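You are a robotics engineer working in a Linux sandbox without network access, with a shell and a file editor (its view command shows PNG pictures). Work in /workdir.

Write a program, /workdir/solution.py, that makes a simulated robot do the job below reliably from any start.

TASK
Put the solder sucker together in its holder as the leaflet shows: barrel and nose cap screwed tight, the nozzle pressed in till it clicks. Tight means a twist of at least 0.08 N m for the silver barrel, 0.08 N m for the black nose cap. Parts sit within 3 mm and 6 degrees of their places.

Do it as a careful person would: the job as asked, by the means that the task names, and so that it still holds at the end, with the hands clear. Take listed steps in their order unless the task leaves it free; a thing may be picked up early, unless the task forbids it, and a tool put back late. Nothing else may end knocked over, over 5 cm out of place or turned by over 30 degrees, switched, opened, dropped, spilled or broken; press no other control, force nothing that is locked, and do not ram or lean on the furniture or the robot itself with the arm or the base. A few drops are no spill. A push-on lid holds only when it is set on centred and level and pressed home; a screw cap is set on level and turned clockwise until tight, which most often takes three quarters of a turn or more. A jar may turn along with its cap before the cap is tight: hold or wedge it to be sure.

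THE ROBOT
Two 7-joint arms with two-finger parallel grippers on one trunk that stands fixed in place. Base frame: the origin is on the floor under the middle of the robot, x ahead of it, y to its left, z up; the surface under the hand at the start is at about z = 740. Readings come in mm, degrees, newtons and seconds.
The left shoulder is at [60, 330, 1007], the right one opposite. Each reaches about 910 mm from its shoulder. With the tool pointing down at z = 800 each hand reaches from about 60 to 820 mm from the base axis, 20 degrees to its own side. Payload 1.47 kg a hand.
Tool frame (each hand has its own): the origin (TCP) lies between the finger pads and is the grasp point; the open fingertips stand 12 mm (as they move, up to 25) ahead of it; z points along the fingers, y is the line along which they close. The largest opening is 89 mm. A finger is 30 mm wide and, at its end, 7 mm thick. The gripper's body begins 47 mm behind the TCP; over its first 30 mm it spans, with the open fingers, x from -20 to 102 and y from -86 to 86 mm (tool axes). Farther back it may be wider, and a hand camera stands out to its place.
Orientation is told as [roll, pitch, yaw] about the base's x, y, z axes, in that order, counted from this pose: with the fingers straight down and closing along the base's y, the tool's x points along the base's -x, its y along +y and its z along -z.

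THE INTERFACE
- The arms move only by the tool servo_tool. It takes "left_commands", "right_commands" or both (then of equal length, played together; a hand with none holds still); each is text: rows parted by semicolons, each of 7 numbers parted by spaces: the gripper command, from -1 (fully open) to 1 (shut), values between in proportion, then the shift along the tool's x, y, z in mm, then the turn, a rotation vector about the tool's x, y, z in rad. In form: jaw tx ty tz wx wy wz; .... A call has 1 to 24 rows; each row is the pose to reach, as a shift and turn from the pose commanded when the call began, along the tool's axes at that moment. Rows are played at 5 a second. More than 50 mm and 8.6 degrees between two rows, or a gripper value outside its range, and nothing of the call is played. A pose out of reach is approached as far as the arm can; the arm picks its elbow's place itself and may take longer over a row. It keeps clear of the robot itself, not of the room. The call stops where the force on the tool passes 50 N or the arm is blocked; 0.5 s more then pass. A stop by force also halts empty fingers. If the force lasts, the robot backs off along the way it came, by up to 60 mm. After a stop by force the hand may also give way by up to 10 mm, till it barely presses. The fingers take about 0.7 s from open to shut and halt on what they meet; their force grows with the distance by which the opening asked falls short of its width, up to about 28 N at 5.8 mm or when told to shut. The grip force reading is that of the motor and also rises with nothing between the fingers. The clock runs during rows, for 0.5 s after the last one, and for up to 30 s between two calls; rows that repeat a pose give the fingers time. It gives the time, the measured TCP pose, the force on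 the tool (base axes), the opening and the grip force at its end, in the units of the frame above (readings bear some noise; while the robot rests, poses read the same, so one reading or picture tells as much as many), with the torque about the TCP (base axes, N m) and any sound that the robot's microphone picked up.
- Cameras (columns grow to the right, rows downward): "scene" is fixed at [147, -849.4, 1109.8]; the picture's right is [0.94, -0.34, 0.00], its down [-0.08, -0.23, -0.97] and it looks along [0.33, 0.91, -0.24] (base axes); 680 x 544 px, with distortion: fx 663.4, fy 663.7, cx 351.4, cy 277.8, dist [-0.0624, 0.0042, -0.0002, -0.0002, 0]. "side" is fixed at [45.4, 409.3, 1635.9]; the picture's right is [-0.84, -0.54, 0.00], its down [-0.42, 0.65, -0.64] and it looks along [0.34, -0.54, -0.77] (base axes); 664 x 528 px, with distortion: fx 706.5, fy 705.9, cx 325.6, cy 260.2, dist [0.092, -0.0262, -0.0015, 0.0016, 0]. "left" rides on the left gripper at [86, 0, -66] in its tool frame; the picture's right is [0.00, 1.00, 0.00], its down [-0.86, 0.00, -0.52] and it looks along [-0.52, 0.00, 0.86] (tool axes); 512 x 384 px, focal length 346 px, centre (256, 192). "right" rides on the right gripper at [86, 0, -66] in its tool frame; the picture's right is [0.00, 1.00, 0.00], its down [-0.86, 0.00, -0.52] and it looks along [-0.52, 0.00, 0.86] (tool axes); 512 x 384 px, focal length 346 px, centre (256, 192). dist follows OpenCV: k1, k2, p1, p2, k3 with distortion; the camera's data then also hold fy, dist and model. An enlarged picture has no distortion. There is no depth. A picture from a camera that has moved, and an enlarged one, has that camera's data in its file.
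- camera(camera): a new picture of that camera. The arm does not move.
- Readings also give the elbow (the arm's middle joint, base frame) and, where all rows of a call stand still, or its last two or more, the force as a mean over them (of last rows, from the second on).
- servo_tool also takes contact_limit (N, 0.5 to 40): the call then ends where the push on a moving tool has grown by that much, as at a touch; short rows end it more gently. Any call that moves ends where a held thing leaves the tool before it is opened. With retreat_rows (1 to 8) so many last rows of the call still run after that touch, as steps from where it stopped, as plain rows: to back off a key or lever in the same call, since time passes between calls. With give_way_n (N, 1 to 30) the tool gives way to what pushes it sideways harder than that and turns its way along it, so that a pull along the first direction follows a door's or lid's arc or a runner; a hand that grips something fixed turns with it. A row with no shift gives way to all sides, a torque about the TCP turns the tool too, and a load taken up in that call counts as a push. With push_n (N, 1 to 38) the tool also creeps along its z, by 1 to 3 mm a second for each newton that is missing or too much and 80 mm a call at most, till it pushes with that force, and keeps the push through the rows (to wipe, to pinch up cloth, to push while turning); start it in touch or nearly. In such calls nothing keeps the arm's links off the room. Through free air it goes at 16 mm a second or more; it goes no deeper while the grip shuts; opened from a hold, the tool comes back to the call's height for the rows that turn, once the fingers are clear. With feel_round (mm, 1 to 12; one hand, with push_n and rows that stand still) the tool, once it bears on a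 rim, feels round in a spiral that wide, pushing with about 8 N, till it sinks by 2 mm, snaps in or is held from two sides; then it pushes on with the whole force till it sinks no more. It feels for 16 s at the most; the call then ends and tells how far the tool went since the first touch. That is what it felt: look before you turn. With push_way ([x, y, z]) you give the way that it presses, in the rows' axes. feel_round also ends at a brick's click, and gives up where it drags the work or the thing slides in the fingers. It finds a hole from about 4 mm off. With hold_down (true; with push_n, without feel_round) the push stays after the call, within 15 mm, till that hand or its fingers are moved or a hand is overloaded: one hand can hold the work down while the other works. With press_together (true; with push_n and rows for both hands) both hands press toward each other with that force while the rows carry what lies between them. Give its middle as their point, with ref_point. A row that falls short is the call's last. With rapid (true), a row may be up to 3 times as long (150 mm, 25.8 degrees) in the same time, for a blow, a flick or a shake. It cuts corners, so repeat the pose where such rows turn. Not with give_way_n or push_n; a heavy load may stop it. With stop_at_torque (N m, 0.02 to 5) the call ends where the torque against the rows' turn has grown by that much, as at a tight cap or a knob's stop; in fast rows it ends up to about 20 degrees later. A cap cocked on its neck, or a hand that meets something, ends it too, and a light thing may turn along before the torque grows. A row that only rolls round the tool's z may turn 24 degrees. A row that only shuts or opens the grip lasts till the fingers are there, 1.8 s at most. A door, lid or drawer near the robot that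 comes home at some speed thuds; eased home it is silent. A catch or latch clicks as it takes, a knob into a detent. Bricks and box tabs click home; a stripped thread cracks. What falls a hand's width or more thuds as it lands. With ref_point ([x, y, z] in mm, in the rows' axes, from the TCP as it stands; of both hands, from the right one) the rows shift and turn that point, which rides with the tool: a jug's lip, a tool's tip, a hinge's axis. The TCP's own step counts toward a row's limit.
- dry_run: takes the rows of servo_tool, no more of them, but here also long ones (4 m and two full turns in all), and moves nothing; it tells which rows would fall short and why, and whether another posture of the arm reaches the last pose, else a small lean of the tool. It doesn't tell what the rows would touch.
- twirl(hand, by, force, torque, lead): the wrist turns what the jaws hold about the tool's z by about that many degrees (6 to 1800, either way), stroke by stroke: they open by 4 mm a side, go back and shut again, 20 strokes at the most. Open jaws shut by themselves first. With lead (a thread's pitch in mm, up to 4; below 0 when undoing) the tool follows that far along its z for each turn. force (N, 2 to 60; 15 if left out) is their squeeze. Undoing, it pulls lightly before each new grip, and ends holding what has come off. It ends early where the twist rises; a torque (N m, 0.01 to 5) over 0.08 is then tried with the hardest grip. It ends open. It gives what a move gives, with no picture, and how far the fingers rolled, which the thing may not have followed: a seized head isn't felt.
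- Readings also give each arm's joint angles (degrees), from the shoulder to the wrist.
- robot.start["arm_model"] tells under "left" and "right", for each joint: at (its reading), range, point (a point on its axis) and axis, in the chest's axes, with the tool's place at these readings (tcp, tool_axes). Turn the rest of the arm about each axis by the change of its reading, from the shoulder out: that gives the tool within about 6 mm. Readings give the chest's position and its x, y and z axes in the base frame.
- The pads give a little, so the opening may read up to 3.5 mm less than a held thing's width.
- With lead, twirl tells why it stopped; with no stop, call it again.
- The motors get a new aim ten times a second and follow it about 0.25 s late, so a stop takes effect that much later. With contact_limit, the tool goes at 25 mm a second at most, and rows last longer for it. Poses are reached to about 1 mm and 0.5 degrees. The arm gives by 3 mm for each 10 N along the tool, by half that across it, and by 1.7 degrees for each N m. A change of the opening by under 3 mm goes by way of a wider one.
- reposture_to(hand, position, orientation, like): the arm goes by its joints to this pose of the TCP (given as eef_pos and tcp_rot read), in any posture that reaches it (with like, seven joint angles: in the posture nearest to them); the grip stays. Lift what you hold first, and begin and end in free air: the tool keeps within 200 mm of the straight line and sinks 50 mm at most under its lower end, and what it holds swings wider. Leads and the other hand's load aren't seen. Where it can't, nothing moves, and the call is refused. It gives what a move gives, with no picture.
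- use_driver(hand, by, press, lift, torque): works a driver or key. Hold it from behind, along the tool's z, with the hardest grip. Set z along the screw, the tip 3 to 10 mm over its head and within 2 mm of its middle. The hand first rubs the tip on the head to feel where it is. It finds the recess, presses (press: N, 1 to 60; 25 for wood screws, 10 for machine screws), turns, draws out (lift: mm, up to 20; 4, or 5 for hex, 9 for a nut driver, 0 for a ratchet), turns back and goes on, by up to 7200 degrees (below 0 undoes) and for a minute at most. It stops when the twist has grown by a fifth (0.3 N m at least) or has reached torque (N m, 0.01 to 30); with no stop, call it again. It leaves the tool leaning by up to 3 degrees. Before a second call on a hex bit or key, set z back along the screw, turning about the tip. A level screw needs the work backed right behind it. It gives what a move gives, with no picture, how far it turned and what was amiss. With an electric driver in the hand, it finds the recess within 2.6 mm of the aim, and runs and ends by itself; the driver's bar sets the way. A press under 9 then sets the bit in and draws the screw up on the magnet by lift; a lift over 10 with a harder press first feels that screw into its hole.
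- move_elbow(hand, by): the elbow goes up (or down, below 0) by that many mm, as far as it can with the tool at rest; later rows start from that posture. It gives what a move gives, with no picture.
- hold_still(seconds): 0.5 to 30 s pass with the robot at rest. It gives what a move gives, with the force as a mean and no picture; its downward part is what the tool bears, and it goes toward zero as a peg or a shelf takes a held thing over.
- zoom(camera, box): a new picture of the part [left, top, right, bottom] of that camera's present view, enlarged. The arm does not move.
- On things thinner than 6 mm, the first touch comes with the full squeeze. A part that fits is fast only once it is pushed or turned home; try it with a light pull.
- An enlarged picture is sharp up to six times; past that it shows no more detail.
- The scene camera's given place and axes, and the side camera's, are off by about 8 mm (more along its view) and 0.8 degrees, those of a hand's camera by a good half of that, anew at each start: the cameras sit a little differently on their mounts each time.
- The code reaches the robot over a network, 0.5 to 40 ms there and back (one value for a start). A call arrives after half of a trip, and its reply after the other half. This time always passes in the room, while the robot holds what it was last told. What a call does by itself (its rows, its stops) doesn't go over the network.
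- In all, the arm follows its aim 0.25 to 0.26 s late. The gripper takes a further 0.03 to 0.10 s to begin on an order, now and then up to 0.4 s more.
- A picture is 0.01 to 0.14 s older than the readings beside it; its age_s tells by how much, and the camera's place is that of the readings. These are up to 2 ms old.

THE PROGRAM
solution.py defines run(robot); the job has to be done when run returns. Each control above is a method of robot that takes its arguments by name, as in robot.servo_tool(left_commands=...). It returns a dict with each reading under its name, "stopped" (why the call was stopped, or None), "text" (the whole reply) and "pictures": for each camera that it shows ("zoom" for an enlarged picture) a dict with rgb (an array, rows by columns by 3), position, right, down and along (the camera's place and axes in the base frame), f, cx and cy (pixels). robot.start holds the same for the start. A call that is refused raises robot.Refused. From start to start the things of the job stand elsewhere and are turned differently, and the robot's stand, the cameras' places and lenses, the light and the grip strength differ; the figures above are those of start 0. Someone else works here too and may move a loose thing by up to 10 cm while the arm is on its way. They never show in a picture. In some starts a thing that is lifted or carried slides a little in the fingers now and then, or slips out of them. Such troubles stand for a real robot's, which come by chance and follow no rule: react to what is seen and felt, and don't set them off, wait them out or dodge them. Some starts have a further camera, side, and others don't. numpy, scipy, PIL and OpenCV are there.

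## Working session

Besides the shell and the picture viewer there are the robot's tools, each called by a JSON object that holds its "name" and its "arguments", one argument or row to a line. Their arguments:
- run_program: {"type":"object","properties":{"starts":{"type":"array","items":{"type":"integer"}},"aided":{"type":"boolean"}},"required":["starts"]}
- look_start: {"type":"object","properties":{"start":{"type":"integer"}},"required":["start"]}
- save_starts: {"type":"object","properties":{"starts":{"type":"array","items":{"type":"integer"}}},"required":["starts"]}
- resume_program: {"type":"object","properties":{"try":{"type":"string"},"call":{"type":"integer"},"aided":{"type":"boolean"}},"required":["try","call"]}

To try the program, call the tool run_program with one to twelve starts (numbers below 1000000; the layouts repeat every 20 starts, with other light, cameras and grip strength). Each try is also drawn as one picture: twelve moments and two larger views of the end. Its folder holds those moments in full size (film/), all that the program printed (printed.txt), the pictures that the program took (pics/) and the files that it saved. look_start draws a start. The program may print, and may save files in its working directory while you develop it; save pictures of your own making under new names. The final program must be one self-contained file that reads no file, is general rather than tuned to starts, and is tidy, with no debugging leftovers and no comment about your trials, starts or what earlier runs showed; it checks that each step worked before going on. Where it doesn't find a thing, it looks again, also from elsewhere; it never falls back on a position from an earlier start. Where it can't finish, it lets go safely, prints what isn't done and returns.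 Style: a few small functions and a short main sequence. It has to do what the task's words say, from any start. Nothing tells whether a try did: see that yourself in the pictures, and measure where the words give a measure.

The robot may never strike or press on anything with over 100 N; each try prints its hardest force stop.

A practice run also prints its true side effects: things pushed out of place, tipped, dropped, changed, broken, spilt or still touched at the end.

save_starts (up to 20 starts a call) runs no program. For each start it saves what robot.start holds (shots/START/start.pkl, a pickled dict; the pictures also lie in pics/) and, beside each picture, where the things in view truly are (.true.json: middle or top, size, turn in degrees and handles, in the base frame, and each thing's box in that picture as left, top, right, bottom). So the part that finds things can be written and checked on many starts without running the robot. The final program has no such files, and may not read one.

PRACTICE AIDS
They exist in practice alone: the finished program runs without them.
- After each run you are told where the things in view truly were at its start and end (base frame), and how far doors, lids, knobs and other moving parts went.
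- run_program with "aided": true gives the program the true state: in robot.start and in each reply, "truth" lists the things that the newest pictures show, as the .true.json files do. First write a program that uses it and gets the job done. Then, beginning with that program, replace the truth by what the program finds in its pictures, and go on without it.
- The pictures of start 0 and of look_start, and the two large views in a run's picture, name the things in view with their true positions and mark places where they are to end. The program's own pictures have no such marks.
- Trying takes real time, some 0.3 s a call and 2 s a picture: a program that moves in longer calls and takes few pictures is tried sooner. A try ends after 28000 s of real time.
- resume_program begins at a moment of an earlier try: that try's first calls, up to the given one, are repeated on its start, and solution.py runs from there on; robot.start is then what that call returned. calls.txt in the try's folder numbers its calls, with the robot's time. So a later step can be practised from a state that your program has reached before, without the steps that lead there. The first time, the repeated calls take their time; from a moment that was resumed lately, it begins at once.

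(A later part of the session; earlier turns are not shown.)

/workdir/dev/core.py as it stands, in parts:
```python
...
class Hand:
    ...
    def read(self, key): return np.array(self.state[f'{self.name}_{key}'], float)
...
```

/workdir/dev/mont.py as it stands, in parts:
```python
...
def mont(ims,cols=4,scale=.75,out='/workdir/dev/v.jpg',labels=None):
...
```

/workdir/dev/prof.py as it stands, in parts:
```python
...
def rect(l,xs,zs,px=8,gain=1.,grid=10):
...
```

View /workdir/dev/v.jpg

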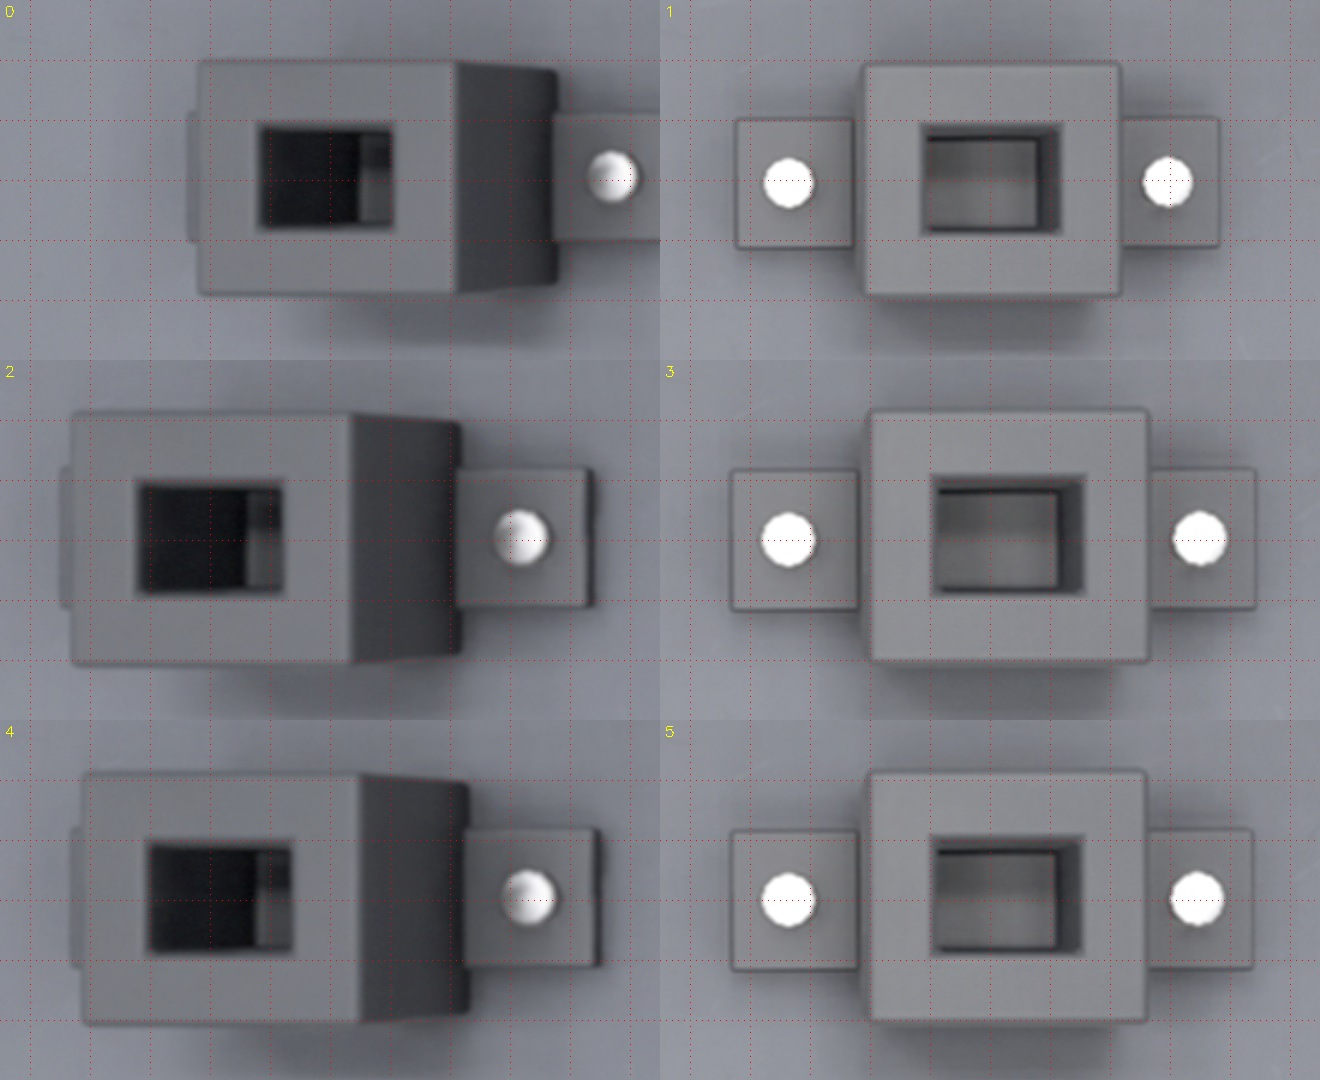

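```bash
cd /workdir && cat > dev/vis.py <<'E'
from collections import namedtuple
import cv2
import numpy as np
from scipy.spatial.transform import Rotation

UP = np.array([0., 0., 1.])
DOWN_POSE = np.diag([-1., 1., -1.])
CAM_AT = np.array([86., 0., -66.])
CAM_DIP = 58.88
_C, _S = np.cos(np.radians(CAM_DIP)), np.sin(np.radians(CAM_DIP))
CAM_AXES = np.array([[0, 1, 0], [-_S, 0, -_C], [-_C, 0, _S]])
RANDOM = np.random.default_rng(0)

# An upright prism with rounded corners: a cylinder (hx = hy = 0), a cone (r_top) or a mere rim (z0 = z1).
Solid = namedtuple('Solid', 'z0 z1 r hx hy x y r_top', defaults=(0, 0, 0, 0, None))
SHAPES = {
    'holder': [Solid(0, 40, 1, 18.2, 20.5), Solid(0, 3.5, .5, 11.2, 43), Solid(40, 40, .5, 8.7, 11),
               Solid(5, 5, 4.4, y=34.2), Solid(5, 5, 4.4, y=-34.2)],
    'handle': [Solid(0, 43, 2, 6.25, 8.5), Solid(43, 80, 10.4), Solid(80, 88, 7.4), Solid(88, 88, 3),
               Solid(57, 67, .5, 1.5, 3.5, -11.5)],
    'piston': [Solid(0, 60, 2.5), Solid(60, 76, 7.4), Solid(68, 68, 7.4)],
    'barrel': [Solid(0, 75, 9.5), Solid(75, 75, 8)],
    'spring': [Solid(0, 40, 6.85), Solid(40, 40, 5.75)] + [Solid(z, z, 6.85) for z in range(3, 40, 3)],
    'filter': [Solid(0, 10, 7.45)],
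    'cap': [Solid(0, 16, 12.2), Solid(16, 16, 3.3)],
    'nozzle': [Solid(0, 6, 3), Solid(6, 14.5, 6), Solid(14.5, 18, 6, r_top=3), Solid(18, 28, 3, r_top=2), Solid(28, 28, 1)],
    'block': [Solid(0, 26, .5, 69.5, 79.5)],
}


def spin(vec):
    return Rotation.from_rotvec(vec).as_matrix()


def frame(pos=(0, 0, 0), rot=np.eye(3)):
    pose = np.eye(4)
    pose[:3, :3], pose[:3, 3] = rot, pos
    return pose


def carry(pose, points):
    return points @ pose[:3, :3].T + pose[:3, 3]


def gap_to(shape, pose, points):
    """How far the points lie outside the shape."""
    x, y, z = np.moveaxis((points - pose[:3, 3]) @ pose[:3, :3], -1, 0)
    gap = np.full(x.shape, np.inf)
    for s in shape:
        if s.z1 > s.z0:
            r = s.r if s.r_top is None else np.interp(z, (s.z0, s.z1), (s.r, s.r_top))
            aside = np.hypot(np.maximum(abs(x - s.x) - s.hx, 0), np.maximum(abs(y - s.y) - s.hy, 0)) - r
            gap = np.minimum(gap, np.maximum(aside, np.maximum(s.z0 - z, z - s.z1)))
    return gap


def outline(shape, pose, eye, spacing, blockers=()):
    """Points on those edges of a shape that show from the eye, and the edges' directions, in its own frame."""
    x, y, _ = (eye - pose[:3, 3]) @ pose[:3, :3]
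    angles = np.arctan2(y, x) + np.linspace(-np.pi / 2, 1.5 * np.pi, 73)
    c, s = np.cos(angles), np.sin(angles)
    points, ways = [], []
    for z0, z1, r, hx, hy, x, y, r_top in shape:
        low, high = (np.c_[x + np.sign(c) * hx + q * c, y + np.sign(s) * hy + q * s, np.full(73, z)]
                     for z, q in ((z0, r), (z1, r_top or r)))
        for line in [high] if z0 == z1 else [high, low, np.array([low[0], high[0]]), np.array([low[36], high[36]])]:
            steps = np.diff(line, axis=0)
            run = np.r_[0, np.cumsum(np.linalg.norm(steps, axis=1))]
            count = int(run[-1] / spacing) + 1
            at = (np.arange(count) + .5) * run[-1] / count
            k = np.searchsorted(run, at) - 1
            ways.append(steps[k] / np.diff(run)[k, None])
            points.append(line[k] + ways[-1] * (at - run[k])[:, None])
    points, ways = np.vstack(points), np.vstack(ways)
    world = carry(pose, points)
    sight = (eye - world) / np.linalg.norm(eye - world, axis=1, keepdims=True)
    rays = world[:, None] + sight[:, None] * np.r_[np.arange(.8, 6), np.arange(7, 30, 2), np.arange(30, 90, 5)][:, None]
    seen = gap_to(shape, pose, rays).min(1) > -.25
    for other, place in blockers:
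        seen &= gap_to(other, place, rays).min(1) > .3
    return points[seen], ways[seen]


class View:
    """A hand camera's picture and where it was taken from."""

    def __init__(self, pic, tcp, mount):
        self.rgb, self.f, self.centre = pic['rgb'], pic['f'], np.array([pic['cx'], pic['cy']]) - .5
        self.tcp, self.tool = tcp, np.array([pic['right'], pic['down'], pic['along']]).T @ CAM_AXES
        self.fields = {}
        self.set_mount(mount)

    def set_mount(self, mount):
        self.pos = self.tcp + self.tool @ (CAM_AT + mount[:3])
        self.axes = spin(mount[3:]) @ CAM_AXES @ self.tool.T
        lens = np.array([[self.f, 0, self.centre[0]], [0, self.f, self.centre[1]], [0, 0, 1]]) @ self.axes
        self.matrix = np.c_[lens, -lens @ self.pos]

    def project(self, points):
        p = points @ self.matrix[:, :3].T + self.matrix[:, 3]
        return p[..., :2] / np.maximum(p[..., 2:], 1)

    def shows(self, pixels):
        return ((pixels > 2) & (pixels < np.array(self.rgb.shape[1::-1]) - 3)).all(-1)

    def edges(self, blur):
        """Each pixel's edge direction, as a doubled angle, scaled by how much that edge stands out."""
        blur = 1.3 ** max(round(np.log(blur) / np.log(1.3)), 0)
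        if blur not in self.fields:
            soft = cv2.GaussianBlur(np.sqrt(self.rgb.astype(np.float32) + 4), (0, 0), blur)
            gx, gy = cv2.Sobel(soft, -1, 1, 0), cv2.Sobel(soft, -1, 0, 1)
            xx, xy, yy = (gx * gx).sum(2), (gx * gy).sum(2), (gy * gy).sum(2)
            power = xx + yy
            scale = .45 * power + 2 * cv2.GaussianBlur(power, (0, 0), 2.5 * blur) + 6 * np.median(power[::4, ::4]) + 1e-6
            self.fields[blur] = np.dstack([(yy - xx) / scale, -2 * xy / scale])
        return self.fields[blur]

    def match(self, probes, pose, trials, blur):
        """For each trial pose near the pose: the sum of the picture's agreement with the probes."""
        points, ways = probes
        pixels = self.project(carry(pose, points))
        du, dv = (self.project(carry(pose, points + ways * .1)) - pixels).T
        size = blur * self.f / np.linalg.norm(pose[:3, 3] - self.pos)
        weight = np.minimum(np.hypot(du, dv) * 15 * blur / size, 1) * self.shows(pixels)
        angle = 2 * np.arctan2(dv, du)
        rows = (self.matrix @ trials).transpose(1, 0, 2).astype(np.float32)
        u, v, w = rows @ np.c_[points, np.ones(len(points))].T.astype(np.float32)
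        found = cv2.remap(self.edges(size), u / w, v / w, cv2.INTER_LINEAR)
        wanted = (np.c_[np.cos(angle), np.sin(angle)] * weight[:, None]).astype(np.float32)
        return found.reshape(len(trials), -1) @ wanted.ravel(), weight.sum()


def refine(shape, pose, views, spread, blockers=(), pivot=0.):
    """The pose near the given one that fits the views best, and how well (0 to 1).

    spread: how far it may shift along (mm) and turn about (degrees) its own axes, at the pivot's height."""
    spread = np.array(spread) * np.r_[1, 1, 1, np.radians([1, 1, 1])]
    def poses(samples):
        moved = np.tile(np.eye(4), (len(samples), 1, 1))
        moved[:, :3, :3] = spin(samples[:, 3:] * spread[3:])
        moved[:, :3, 3] = samples[:, :3] * spread[:3] + (UP - moved[:, :3, 2]) * pivot
        return pose @ moved
    mean, cover = np.zeros(6), np.eye(6)
    for blur, count, rounds in ((.8, 2500, 2), (.45, 500, 3), (.2, 300, 6)):
        near = poses(mean[None])[0]
        probes = [(view, outline(shape, near, view.pos, 1., blockers)) for view in views]
        for _ in range(rounds):
            samples = RANDOM.multivariate_normal(mean, cover, count)
            samples[0] = mean
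            sums, weights = zip(*(view.match(p, near, poses(samples), blur) for view, p in probes if len(p[0])), (np.zeros(count), 20))
            scores = sum(sums) / sum(weights)
            best = samples[np.argsort(.004 * (samples ** 2).sum(1) - scores)[:25]]
            mean, cover = best[:10].mean(0), np.cov(best.T) * 1.3 + cover * .02
    return poses(mean[None])[0], scores[0]


def search(shape, views, rests, area, slack, count=3, blockers=(), step=1.5):
    """The likeliest poses of a thing that rests in one of the given ways, anywhere in the area (x0, x1, y0, y1)."""
    tile = 40
    xs, ys = (a + step * np.arange(tile * np.ceil((b - a) / step / tile)) for a, b in (area[:2], area[2:]))
    shifts = np.zeros((tile, tile, 4, 4))
    shifts[..., :2, 3] = (np.moveaxis(np.mgrid[:tile, :tile], 0, -1) - tile // 2) * step
    found = []
    for rest in rests:
        total, weight = np.zeros((2, len(xs), len(ys)))
        for view in views:
            score, share = np.zeros_like(total), np.zeros_like(total)
            for i in range(0, len(xs), tile):
                for j in range(0, len(ys), tile):
                    pose = frame((xs[i + tile // 2], ys[j + tile // 2], 0)) @ rest
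                    trials = (pose + shifts).reshape(-1, 4, 4)
                    ends = trials[:, None, :3, 3] + np.outer([0, max(s.z1 for s in shape)], pose[:3, 2])
                    inside = view.shows(view.project(ends)).all(1)
                    if inside.any():
                        probes = outline(shape, pose, view.pos, 3., blockers)
                        if len(probes[0]):
                            view_sum, n = view.match(probes, pose, trials, .7*step/1.5)
                            score[i:i + tile, j:j + tile] = (view_sum * inside / max(n, len(probes[0])*.7)).reshape(tile, tile)
                            share[i:i + tile, j:j + tile] = inside.reshape(tile, tile)
            k = 2 * int(slack / step) + 1
            total += (cv2.dilate(score, np.ones((k, k))) * .9 + score * .1) * share
            weight += share
        total /= weight + .4
        for _ in range(count):
            i, j = np.unravel_index(total.argmax(), total.shape)
            found.append((total[i, j], frame((xs[i], ys[j], 0)) @ rest))
            total[np.hypot(*np.meshgrid(xs - xs[i], ys - ys[j], indexing='ij')) < 15 + slack] = 0
    return sorted(found, key=lambda f: -f[0])[:count]
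E
cat > dev/t1.py <<'E'
import sys,time,pickle
from vis import *
import core
def conv(v,mount):
    n=View.__new__(View); n.__dict__.update(v.__dict__); n.fields={}; n.set_mount(mount); return n
def load(s,cal=True):
    L=pickle.load(open(f'/workdir/runs/006_start{s}/log.pkl','rb')); T=L.pop()
    for l in L:
        bad=(s,l['hand']) in((31,'right'),(36,'left'),(38,'right'))
        l['view']=conv(l['view'],T['mounts'][l['hand']]*(cal and not bad))
    return L,T['truth']
FOOT=dict(holder=740,handle=745,piston=745,barrel=740,spring=740,filter=766,cap=766,nozzle=760)
S=(20,21,25,29,30,31,32,35,36,37,38,39)
if __name__=='__main__':
  for s in S:
    L,T=load(s); V=[l['view'] for l in L[:4]]; o=[]; t=time.time()
    for n,z in FOOT.items():
        sh=SHAPES[n]
        if n=='handle': sh=sh[1:4]
        f=search(sh,V,[frame((0,0,z))],(220,720,-280,280),3,3)
        if n=='holder': o.append('%s (%d,%d) %.2f/%.2f'%(n[:2],*f[0][1][:2,3],f[0][0],f[1][0])); continue
        ok=[np.linalg.norm(p[:2,3]-T[n][:2])<8 for _,p in f]
        o.append('%s %.2f/%.2f%s'%(n[:2],max([a for (a,_),k in zip(f,ok) if k],default=0),max(a for (a,_),k in zip(f,ok) if not k),'' if ok[0] else '!!'))
    print(s,*o,round(time.time()-t),flush=True)
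E
cd dev && python t1.py
```

```text
20 ho (434,-98) 0.37/0.11 ha 0.34/0.14 pi 0.26/0.17 ba 0.33/0.24 sp 0.22/0.20 fi 0.36/0.36!! ca 0.45/0.20 no 0.24/0.18 12
21 ho (434,-49) 0.34/0.11 ha 0.36/0.17 pi 0.32/0.30 ba 0.31/0.25 sp 0.00/0.33!! fi 0.47/0.43 ca 0.45/0.20 no 0.27/0.19 11
25 ho (535,-100) 0.37/0.14 ha 0.31/0.21 pi 0.25/0.23 ba 0.37/0.22 sp 0.00/0.30!! fi 0.43/0.45!! ca 0.46/0.18 no 0.27/0.17 12
29 ho (434,0) 0.37/0.12 ha 0.36/0.21 pi 0.29/0.21 ba 0.32/0.22 sp 0.00/0.28!! fi 0.42/0.34 ca 0.49/0.19 no 0.22/0.18 11
30 ho (434,-100) 0.36/0.12 ha 0.33/0.17 pi 0.24/0.18 ba 0.39/0.20 sp 0.21/0.25!! fi 0.40/0.45!! ca 0.43/0.20 no 0.26/0.18 12
31 ho (434,-199) 0.30/0.12 ha 0.34/0.19 pi 0.25/0.20 ba 0.34/0.21 sp 0.24/0.19 fi 0.39/0.34 ca 0.50/0.18 no 0.25/0.19 10
32 ho (535,-149) 0.37/0.15 ha 0.30/0.16 pi 0.21/0.23!! ba 0.30/0.19 sp 0.00/0.23!! fi 0.47/0.31 ca 0.51/0.19 no 0.33/0.16 10
35 ho (485,-50) 0.39/0.12 ha 0.35/0.17 pi 0.23/0.23!! ba 0.30/0.22 sp 0.00/0.27!! fi 0.28/0.31!! ca 0.51/0.18 no 0.35/0.19 10
36 ho (431,-52) 0.36/0.13 ha 0.31/0.18 pi 0.19/0.22!! ba 0.33/0.20 sp 0.25/0.25!! fi 0.39/0.50!! ca 0.48/0.19 no 0.24/0.19 10
37 ho (535,-49) 0.39/0.13 ha 0.33/0.19 pi 0.19/0.19!! ba 0.32/0.18 sp 0.00/0.20!! fi 0.39/0.30 ca 0.37/0.17 no 0.30/0.19 10
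38 ho (434,-199) 0.32/0.11 ha 0.34/0.18 pi 0.30/0.23 ba 0.33/0.22 sp 0.00/0.30!! fi 0.33/0.45!! ca 0.43/0.21 no 0.20/0.18 9
39 ho (434,-50) 0.38/0.13 ha 0.33/0.17 pi 0.28/0.21 ba 0.41/0.22 sp 0.24/0.20 fi 0.39/0.36 ca 0.50/0.20 no 0.28/0.18 9
```

```bash
cd /workdir/dev && cat > t2.py <<'E'
from prof import *
print([(i,L[i]['tag']) for i in range(30,84)])
a=np.hstack([rect(L[i],(-14,14),(0,65),12,1.4) for i in (61,62,63,64,65)])
cv2.imwrite('/workdir/dev/v.jpg',a[...,::-1])
E
python t2.py
```

```text
right [441.95  71.91 788.18   3.25  -2.39   0.41] [ 0.17  0.18 -0.04] res [-0.11 -0.02  0.04  0.01  0.04 -0.01  0.02  0.02  0.01 -0.01  0.01 -0.01 -0.02  0.03]
left [442.02  71.96 787.82 -12.15  -1.93  10.18] [-0.12  0.02 -0.13] res [-0.02 -0.08  0.01  0.02 -0.    0.06  0.01  0.04  0.17 -0.02 -0.12 -0.03 -0.03  0.  ]
[(30, 'handle0'), (31, 'handleL'), (32, 'handle'), (33, 'handle'), (34, 'handle'), (35, 'handle'), (36, 'handle'), (37, 'handle'), (38, 'handlet'), (39, 'handlet'), (40, 'piston0'), (41, 'pistonL'), (42, 'piston'), (43, 'piston'), (44, 'piston'), (45, 'piston'), (46, 'piston'), (47, 'piston'), (48, 'pistont'), (49, 'pistont'), (50, 'barrel0'), (51, 'barrelL'), (52, 'barrel'), (53, 'barrel'), (54, 'barrel'), (55, 'barrel'), (56, 'barrel'), (57, 'barrel'), (58, 'barrelt'), (59, 'barrelt'), (60, 'spring0'), (61, 'springL'), (62, 'spring'), (63, 'spring'), (64, 'springt'), (65, 'springt'), (66, 'filter0'), (67, 'filterL'), (68, 'filter'), (69, 'filter'), (70, 'filtert'), (71, 'filtert'), (72, 'cap0'), (73, 'capL'), (74, 'cap'), (75, 'cap'), (76, 'capt'), (77, 'capt'), (78, 'nozzle0'), (79, 'nozzleL'), (80, 'nozzle'), (81, 'nozzle'), (82, 'nozzlet'), (83, 'nozzlet')]
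```

View /workdir/dev/v.jpg

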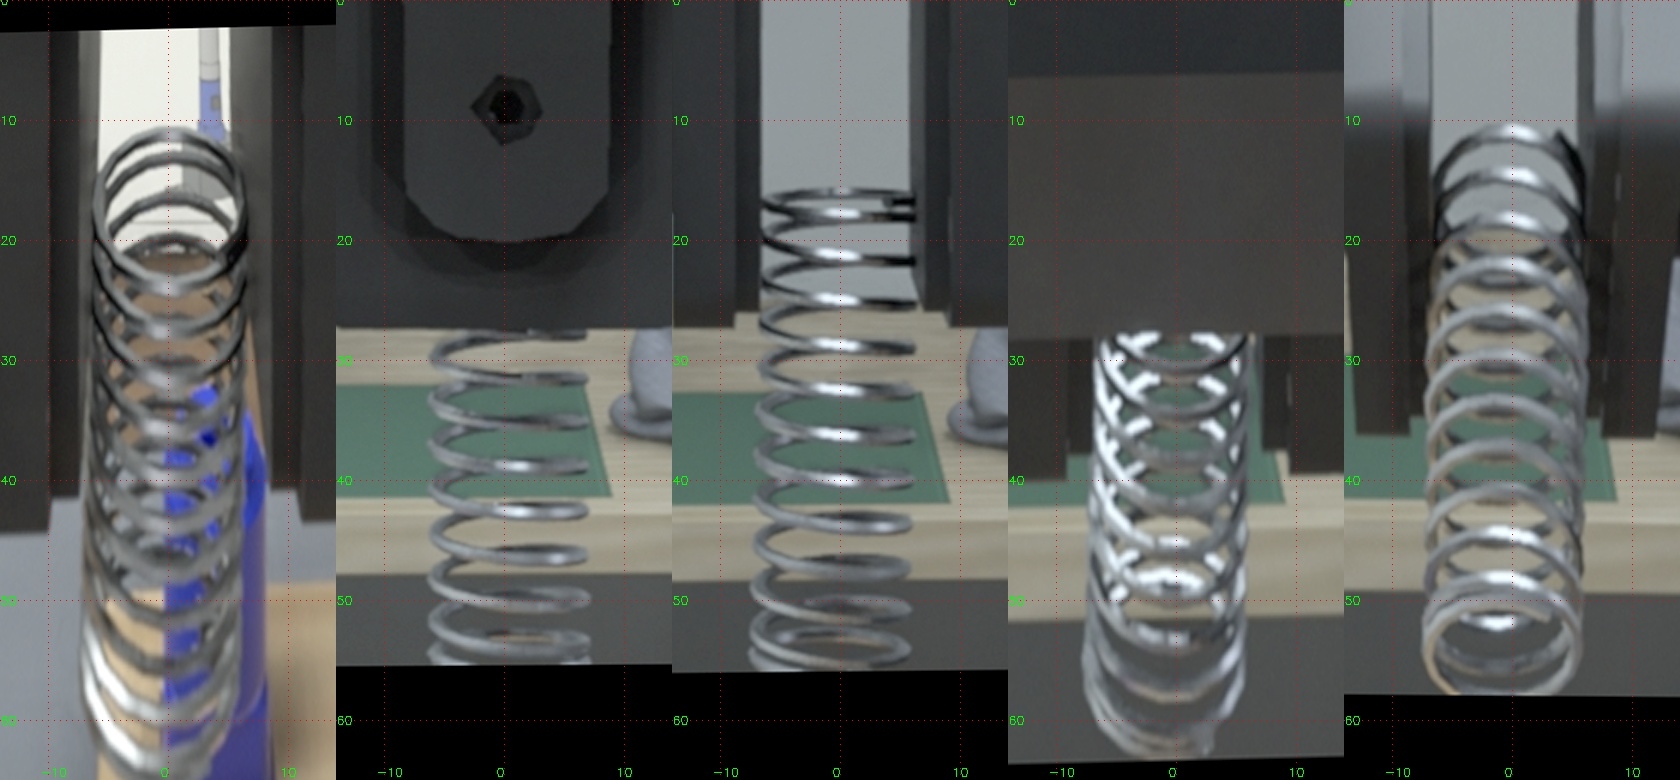

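```bash
cd /workdir/dev && cat > t3.py <<'E'
from t1 import *; from mont import mont
def wiry(rgb,px):
    g=cv2.GaussianBlur(np.sqrt(rgb.astype(np.float32).mean(2)+4),(0,0),max(.15*px,.6))
    k=cv2.getStructuringElement(cv2.MORPH_ELLIPSE,(int(1.75*px)*2+1,)*2)
    return cv2.morphologyEx(g,cv2.MORPH_CLOSE,k)-cv2.morphologyEx(g,cv2.MORPH_OPEN,k)
ims=[]
for s in S:
    L,T=load(s)
    o=[]
    for l in L[:4]+L[24:25]:
        v=l['view']; p=v.project(T['spring']*1.)
        if not v.shows(p): continue
        px=v.f/np.linalg.norm(T['spring']-v.pos); w=wiry(v.rgb,px)
        c=lambda a:cv2.resize(cv2.getRectSubPix(a,(int(50*px),)*2,tuple(p)),(130,130),interpolation=cv2.INTER_CUBIC)
        o.append(np.vstack([c(v.rgb),np.dstack([c(np.clip(w*80,0,255).astype(np.uint8))]*3)]))
    ims.append(np.hstack(o[:2]+o[-1:]))
mont(ims,4,1)
E
python t3.py
```

```text
(no output)
```

View /workdir/dev/v.jpg

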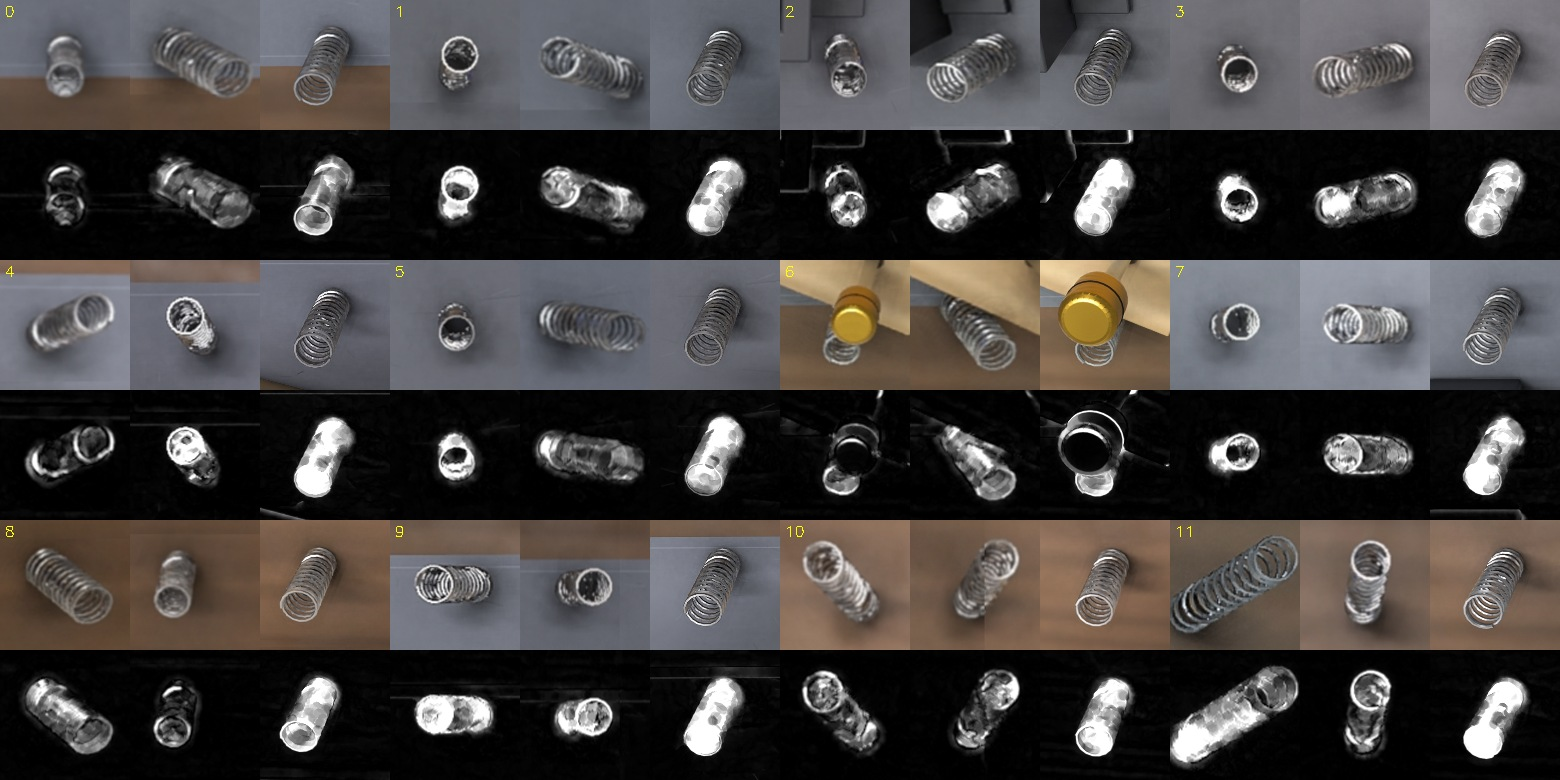

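```bash
cd /workdir/dev && python - <<'E'
s=open('vis.py').read()
a=s.index('SHAPES = {'); b=s.index('def spin')
s=s[:a]+'''# cue: the picture channel in which a kind stands out, by how much, and over which heights.
Kind = namedtuple('Kind', 'solids height rests cue')
KINDS = {
    'holder': Kind([Solid(0, 40, 1, 18.2, 20.5), Solid(0, 3.5, .5, 11.2, 43), Solid(40, 40, .5, 8.7, 11),
                    Solid(5, 5, 4.4, y=34.2), Solid(5, 5, 4.4, y=-34.2)], 40, [0], None),
    'handle': Kind([Solid(0, 43, 2, 6.25, 8.5), Solid(43, 80, 10.4), Solid(80, 88, 7.4), Solid(88, 88, 3),
                    Solid(57, 67, .5, 1.5, 3.5, -11.5)], 88, [5], ('yellow', -.4, 45, 85)),
    'piston': Kind([Solid(0, 60, 2.5), Solid(60, 76, 7.4), Solid(68, 68, 7.4)], 76, [5], ('yellow', .25, 60, 76)),
    'barrel': Kind([Solid(0, 75, 9.5), Solid(75, 75, 8)], 75, [0, 26], None),
    'spring': Kind([Solid(0, 40, 6.5)], 40, [0, 26], ('wiry', .4, 0, 40)),
    'filter': Kind([Solid(0, 10, 7.45)], 10, [26, 0], ('yellow', .25, 0, 10)),
    'cap': Kind([Solid(0, 16, 12.2), Solid(16, 16, 3.3)], 16, [26, 0], ('light', -.4, 0, 16)),
    'nozzle': Kind([Solid(0, 6, 3), Solid(6, 14.5, 6), Solid(14.5, 18, 6, r_top=3), Solid(18, 28, 3, r_top=2),
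                    Solid(28, 28, 1)], 28, [20], ('light', .2, 15, 22)),
    'block': Kind([Solid(0, 26, .5, 69.5, 79.5)], 26, [0], None),
}


'''+s[b:]
a=s.index('    def edges'); b=s.index('            gx, gy')
s=s[:a]+'''    def channel(self, name, scale):
        """The picture's 'colour', how 'yellow' or 'light' it is, or how 'wiry' (at that many pixels to the mm)."""
        rgb = self.rgb.astype(np.float32)
        if name == 'colour':
            return np.sqrt(rgb + 4)
        if name == 'wiry':
            grey = cv2.GaussianBlur(np.sqrt(rgb.mean(2) + 4), (0, 0), max(.15 * scale, .6))
            disc = cv2.getStructuringElement(cv2.MORPH_ELLIPSE, (int(1.75 * scale) * 2 + 1,) * 2)
            return np.sqrt(cv2.morphologyEx(grey, cv2.MORPH_CLOSE, disc) - cv2.morphologyEx(grey, cv2.MORPH_OPEN, disc) + .1)
        blue = np.log(rgb[..., 2] + 10)
        return blue if name == 'light' else np.log(rgb[..., 1] + 10) - blue

    def spots(self, name, scale):
        """How much each spot of a part's size stands out from what is round it."""
        image = self.channel(name, scale)
        return cv2.GaussianBlur(image, (0, 0), 2 * scale) - cv2.GaussianBlur(image, (0, 0), 14 * scale)

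    def edges(self, name, scale, blur):
        """Each pixel's edge direction, as a doubled angle, scaled by how much that edge stands out."""
        blur = 1.3 ** max(round(np.log(blur * scale) / np.log(1.3)), 0)
        if (name, blur) not in self.fields:
            soft = cv2.GaussianBlur(self.channel(name, scale), (0, 0), blur)
'''+s[b:]
s=s.replace("gx, gy = cv2.Sobel(soft, -1, 1, 0), cv2.Sobel(soft, -1, 0, 1)","gx, gy = np.atleast_3d(cv2.Sobel(soft, -1, 1, 0), cv2.Sobel(soft, -1, 0, 1))")
s=s.replace("self.fields[blur]","self.fields[name, blur]").replace("def match(self, probes, pose, trials, blur)","def match(self, kind, probes, pose, trials, blur)")
s=s.replace("size = blur * self.f / np.linalg.norm(pose[:3, 3] - self.pos)","scale = self.f / np.linalg.norm(pose[:3, 3] - self.pos)").replace("15 * blur / size","15 / scale")
s=s.replace("found = cv2.remap(self.edges(size),","found = cv2.remap(self.edges('wiry' if kind is KINDS['spring'] else 'colour', scale, blur),")
s=s.replace("def refine(shape,","def refine(kind,").replace("outline(shape, near","outline(kind.solids, near").replace("view.match(p, near","view.match(kind, p, near")
s=s[:s.index('def search')]+'''def scan(kind, view, rest, xs, ys, blockers):
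    """A view's vote for the thing being at each place of a grid, and whether it sees that place."""
    score, seen = np.zeros((2, len(xs), len(ys)))
    places = np.stack(np.meshgrid(xs, ys, [0.], indexing='ij'), -1)
    name, need, low, high = kind.cue or (None, 1, 0, kind.height)
    axis = view.project(places + carry(rest, np.outer(np.linspace(low, high, 5), UP))).astype(np.float32)
    seen = view.shows(axis).all(-1)
    cue = np.ones(seen.shape)
    if name:
        spots = view.spots(name, view.f / (view.pos[2] - 740) * .9)
        cue = np.mean([cv2.remap(spots, axis[:, :, k], None, cv2.INTER_LINEAR) for k in range(5)], 0) / need
    cue = np.clip(cue, 0, 1) * seen
    for i in range(0, len(xs), 40):
        for j in range(0, len(ys), 40):
            tile = np.s_[i:i + 40, j:j + 40]
            likely = cue[tile] > .25
            if likely.any():
                spots = places[tile][likely][:, 0]
                pose = frame(spots.mean(0)) @ rest
                trials = np.tile(rest, (len(spots), 1, 1))
                trials[:, :3, 3] += spots
                probes = outline(kind.solids, pose, view.pos, 3., blockers)
                if len(probes[0]):
                    sums, weight = view.match(kind, probes, pose, trials, .7)
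                    score[tile][likely] = sums / (weight + 5)
    return score * cue, seen


def search(kind, views, rests, area, slack, count=3, blockers=()):
    """The likeliest poses of a thing that rests in one of the given ways, anywhere in the area (x0, x1, y0, y1)."""
    xs, ys = np.arange(*area[:2], 1.5), np.arange(*area[2:], 1.5)
    found = []
    for rest in rests:
        total, voters = 0, .3
        for view in views:
            score, seen = scan(kind, view, rest, xs, ys, blockers)
            wide = cv2.dilate(score, np.ones((2 * int(slack / 1.5) + 1,) * 2))
            total, voters = total + np.sqrt(np.maximum(.9 * wide + .1 * score, 0)) * seen, voters + seen
        total = (total / voters) ** 2
        for _ in range(count):
            i, j = np.unravel_index(total.argmax(), total.shape)
            found.append((total[i, j], frame((xs[i], ys[j], 0)) @ rest))
            total[np.hypot(xs[:, None] - xs[i], ys - ys[j]) < 15 + slack] = 0
    return sorted(found, key=lambda f: -f[0])[:count]
'''
open('vis.py','w').write(s)
t=open('t1.py').read()
t=t.replace("sh=SHAPES[n]","sh=KINDS[n]").replace("sh=sh[1:4]","sh=sh._replace(solids=sh.solids[1:4])").replace("[frame((0,0,z))]","[frame((0,0,740+z)) for z in sh.rests]")
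t=t.replace("np.linalg.norm(p[:2,3]-T[n][:2])<8 for","np.linalg.norm(p[:2,3]-T[n][:2])<8 and p[2,3]==z for")
t=t.replace("'' if ok[0] else '!!'))","'' if ok[0] else '!!')+' '+(lambda p:min(T,key=lambda k:np.linalg.norm(T[k][:2]-p[:2,3]))[:2])([p for (_,p),k in zip(f,ok) if not k][0]))")
open('t1.py','w').write(t)
E
python t1.py
```

```text
20 ho (434,-100) 0.33/0.09 ha 0.29/0.03 le pi 0.14/0.10 ha ba 0.28/0.23 ha sp 0.19/0.14 sp fi 0.28/0.13 pi ca 0.35/0.14 ca no 0.15/0.10 pi 14
21 ho (436,-49) 0.33/0.10 ha 0.32/0.05 ha pi 0.28/0.11 ha ba 0.27/0.25 ha sp 0.31/0.24 sp fi 0.36/0.17 fi ca 0.38/0.18 ca no 0.16/0.09 ha 14
25 ho (535,-100) 0.33/0.12 ha 0.30/0.05 ha pi 0.22/0.08 fi ba 0.32/0.21 ha sp 0.31/0.16 sp fi 0.33/0.16 pi ca 0.39/0.14 sp no 0.20/0.09 sp 12
29 ho (434,0) 0.34/0.11 ha 0.31/0.05 ha pi 0.19/0.13 ha ba 0.31/0.23 ha sp 0.30/0.22 sp fi 0.33/0.13 ha ca 0.41/0.14 ca no 0.14/0.11 pi 13
30 ho (436,-100) 0.34/0.11 ha 0.29/0.05 le pi 0.21/0.08 ha ba 0.33/0.20 ha sp 0.26/0.19 sp fi 0.35/0.12 pi ca 0.38/0.15 ca no 0.15/0.09 ha 14
31 ho (434,-199) 0.29/0.11 ha 0.31/0.09 ha pi 0.16/0.09 ha ba 0.29/0.23 ba sp 0.26/0.17 sp fi 0.30/0.12 fi ca 0.42/0.18 ca no 0.16/0.13 pi 14
32 ho (535,-149) 0.33/0.14 ha 0.26/0.03 ha pi 0.18/0.07 ha ba 0.25/0.18 ha sp 0.14/0.10 sp fi 0.36/0.15 fi ca 0.43/0.18 ca no 0.28/0.10 sp 16
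35 ho (485,-50) 0.36/0.11 ha 0.30/0.04 ca pi 0.19/0.16 fi ba 0.25/0.20 ha sp 0.33/0.17 sp fi 0.30/0.24 fi ca 0.44/0.22 ca no 0.30/0.09 sp 19
36 ho (431,-52) 0.32/0.11 ha 0.27/0.04 ha pi 0.18/0.08 ha ba 0.28/0.21 ba sp 0.19/0.19 sp fi 0.31/0.16 pi ca 0.42/0.14 ca no 0.14/0.15!! sp 16
37 ho (535,-49) 0.35/0.11 ha 0.29/0.05 ca pi 0.22/0.05 no ba 0.27/0.17 sp sp 0.37/0.25 sp fi 0.30/0.11 fi ca 0.38/0.21 ca no 0.21/0.10 ca 17
38 ho (434,-197) 0.31/0.10 ha 0.30/0.03 ba pi 0.26/0.08 ha ba 0.28/0.24 ha sp 0.23/0.20 sp fi 0.25/0.12 fi ca 0.34/0.17 ca no 0.11/0.11 pi 15
39 ho (434,-50) 0.33/0.11 ha 0.28/0.03 ba pi 0.16/0.10 ha ba 0.37/0.20 ha sp 0.35/0.26 sp fi 0.30/0.13 fi ca 0.45/0.19 ca no 0.14/0.12 pi 15
```

```bash
cd /workdir/dev && cat > t4.py <<'E'
from t1 import *; from mont import mont
np.set_printoptions(precision=2,suppress=True,linewidth=200)
def overlay(v,kind,pose,blockers=(),im=None,col=(255,0,0)):
    im=v.rgb.copy() if im is None else im
    for u in v.project(carry(pose,outline(kind.solids,pose,v.pos,1.2,blockers)[0])): cv2.circle(im,tuple(np.rint(u*16).astype(int).tolist()),14,col,-1,cv2.LINE_AA,4)
    return im
if __name__=='__main__':
  ims=[]
  for s in eval(sys.argv[1]):
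    L,T=load(s); o=[]
    for k,n in enumerate(('handle','piston','barrel','spring','filter','cap','nozzle')):
        V=[l['view'] for l in L[18+2*k:20+2*k]]; K=KINDS[n]; t=time.time()
        bl=[([Solid(0,26,60)],frame((*T[n][:2],740)))] if FOOT[n] in(745,760) else []
        tilt=2 if bl else 0
        p0=frame((*T[n][:2],FOOT[n]))
        p,sc=refine(K,p0,V,(2,2,1,tilt,tilt,20*(n=='handle')),bl,K.height)
        top=carry(p,UP*K.height)
        o.append('%s %.2f %s %s'%(n[:2],sc,(top-T[n]-UP*K.height/2).round(1),np.degrees(Rotation.from_matrix(p[:3,:3]).as_rotvec()).round(1) if tilt else ''))
        ims+=[overlay(v,K,p,bl) for v in V]
    print(s,*o,round(time.time()-t,1))
  mont(ims[:14],4,.8)
E
python t4.py "[20,21,25,29,30,32,35,37,39]"
```

```text
20 ha 0.32 [ 1.  -0.7 -0.7] [ 0.4 -0.4  0.8] pi 0.39 [-1.4 -0.5  0.1] [ 1.7 -1.7  0. ] ba 0.43 [-0.7  0.1  1.1]  sp 0.36 [-0.8 -0.2 -0.4]  fi 0.43 [-0.  -0.4 -1.1]  ca 0.45 [-0.9 -0.   0. ]  no 0.45 [-0.1 -0.4  0.3] [-0.1 -0.5  0. ] 0.3
21 ha 0.38 [ 1.  -0.5 -0.7] [ 0.4 -0.6 -8.8] pi 0.37 [-0.5 -1.6 -0.8] [ 2.5 -1.   0. ] ba 0.41 [-0.  -0.   1.1]  sp 0.38 [-0.2  0.3 -0.1]  fi 0.39 [ 0.5  0.  -1.1]  ca 0.40 [-0.3 -0.6 -0. ]  no 0.49 [ 0.2 -0.   0.4] [ 0.2 -0.7  0. ] 0.4
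25 ha 0.38 [ 0.9 -0.9 -0.4] [  0.2  -0.6 -16.5] pi 0.44 [-1.4 -0.9 -0.7] [ 1.7 -1.8  0. ] ba 0.36 [-0.   0.6  0.3]  sp 0.40 [-0.5  0.2  0. ]  fi 0.44 [ 0.3  0.  -1.3]  ca 0.40 [-0.2 -0.1  0.8]  no 0.49 [0.1 0.3 0.6] [-0.2 -0.7  0. ] 0.3
29 ha 0.37 [ 0.8 -0.1 -0.5] [ 0.2 -0.7 -4.6] pi 0.44 [-0.7 -1.6 -1.5] [ 2.  -1.5  0. ] ba 0.40 [0.2 0.4 0.6]  sp 0.37 [ 0.4  0.  -0.3]  fi 0.40 [ 0.2 -0.2 -0.4]  ca 0.42 [ 0.  -0.   0.1]  no 0.46 [-0.5  0.2  0.3] [-0.  -0.6  0. ] 0.3
30 ha 0.38 [ 0.8 -0.9  0.5] [ -0.1  -0.9 -19. ] pi 0.37 [-1.  -0.9  0.2] [ 2.  -1.2  0. ] ba 0.42 [-1.   0.3  0.2]  sp 0.44 [-0.3 -0.2  0.3]  fi 0.46 [ 0.1  0.  -0.3]  ca 0.40 [-0.8 -0.2  1.2]  no 0.44 [-0.6  0.   0.7] [-0.1 -0.6  0. ] 0.3
32 ha 0.32 [ 1.2 -0.9 -0.7] [ 0.2 -0.5  3.2] pi 0.36 [-1.5 -0.7 -0.5] [ 1.8 -1.7  0. ] ba 0.41 [-0.6  0.2  0.5]  sp 0.24 [-0.4 -0.1  0.2]  fi 0.40 [ 0.  -0.5 -0.8]  ca 0.43 [-0.6 -0.2  0.5]  no 0.49 [ 0.4 -0.3  0.3] [ 0.1 -0.5  0. ] 0.3
35 ha 0.32 [ 1.4 -0.8 -0.4] [ 0.3 -0.7 -0.9] pi 0.38 [-0.5 -0.8 -0.5] [ 1.8 -1.5  0. ] ba 0.41 [ 0.4  0.2 -0.4]  sp 0.38 [-0.7 -0.1 -0.2]  fi 0.40 [ 0.2  0.3 -0.7]  ca 0.41 [-0.6  0.1  0.5]  no 0.49 [-0.4  0.3  1.3] [-0.  -0.7  0. ] 0.3
37 ha 0.39 [ 1.5 -0.5 -0.9] [-0.1 -0.5 -0.5] pi 0.40 [-0.6 -1.4 -0.3] [ 2.4 -0.8  0. ] ba 0.34 [-0.5 -0.1 -0.6]  sp 0.40 [ 0.1 -0.5 -0.9]  fi 0.41 [-0.5  0.2 -1.1]  ca 0.42 [-0.   0.1  0.1]  no 0.50 [-0.5 -0.2  0.6] [ 0.1 -0.4  0. ] 0.3
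39 ha 0.37 [ 1.8  0.4 -0.8] [ 0.1 -0.6  2.3] pi 0.43 [-0.7 -1.5 -1.6] [ 2.3 -0.9  0. ] ba 0.44 [-0.2  0.3  0.7]  sp 0.42 [ 0.4  0.3 -0.6]  fi 0.39 [ 0.6  0.7 -0.9]  ca 0.40 [0.2 0.2 0.1]  no 0.48 [-0.3  0.2  0.5] [-0.  -0.6  0. ] 0.3
```

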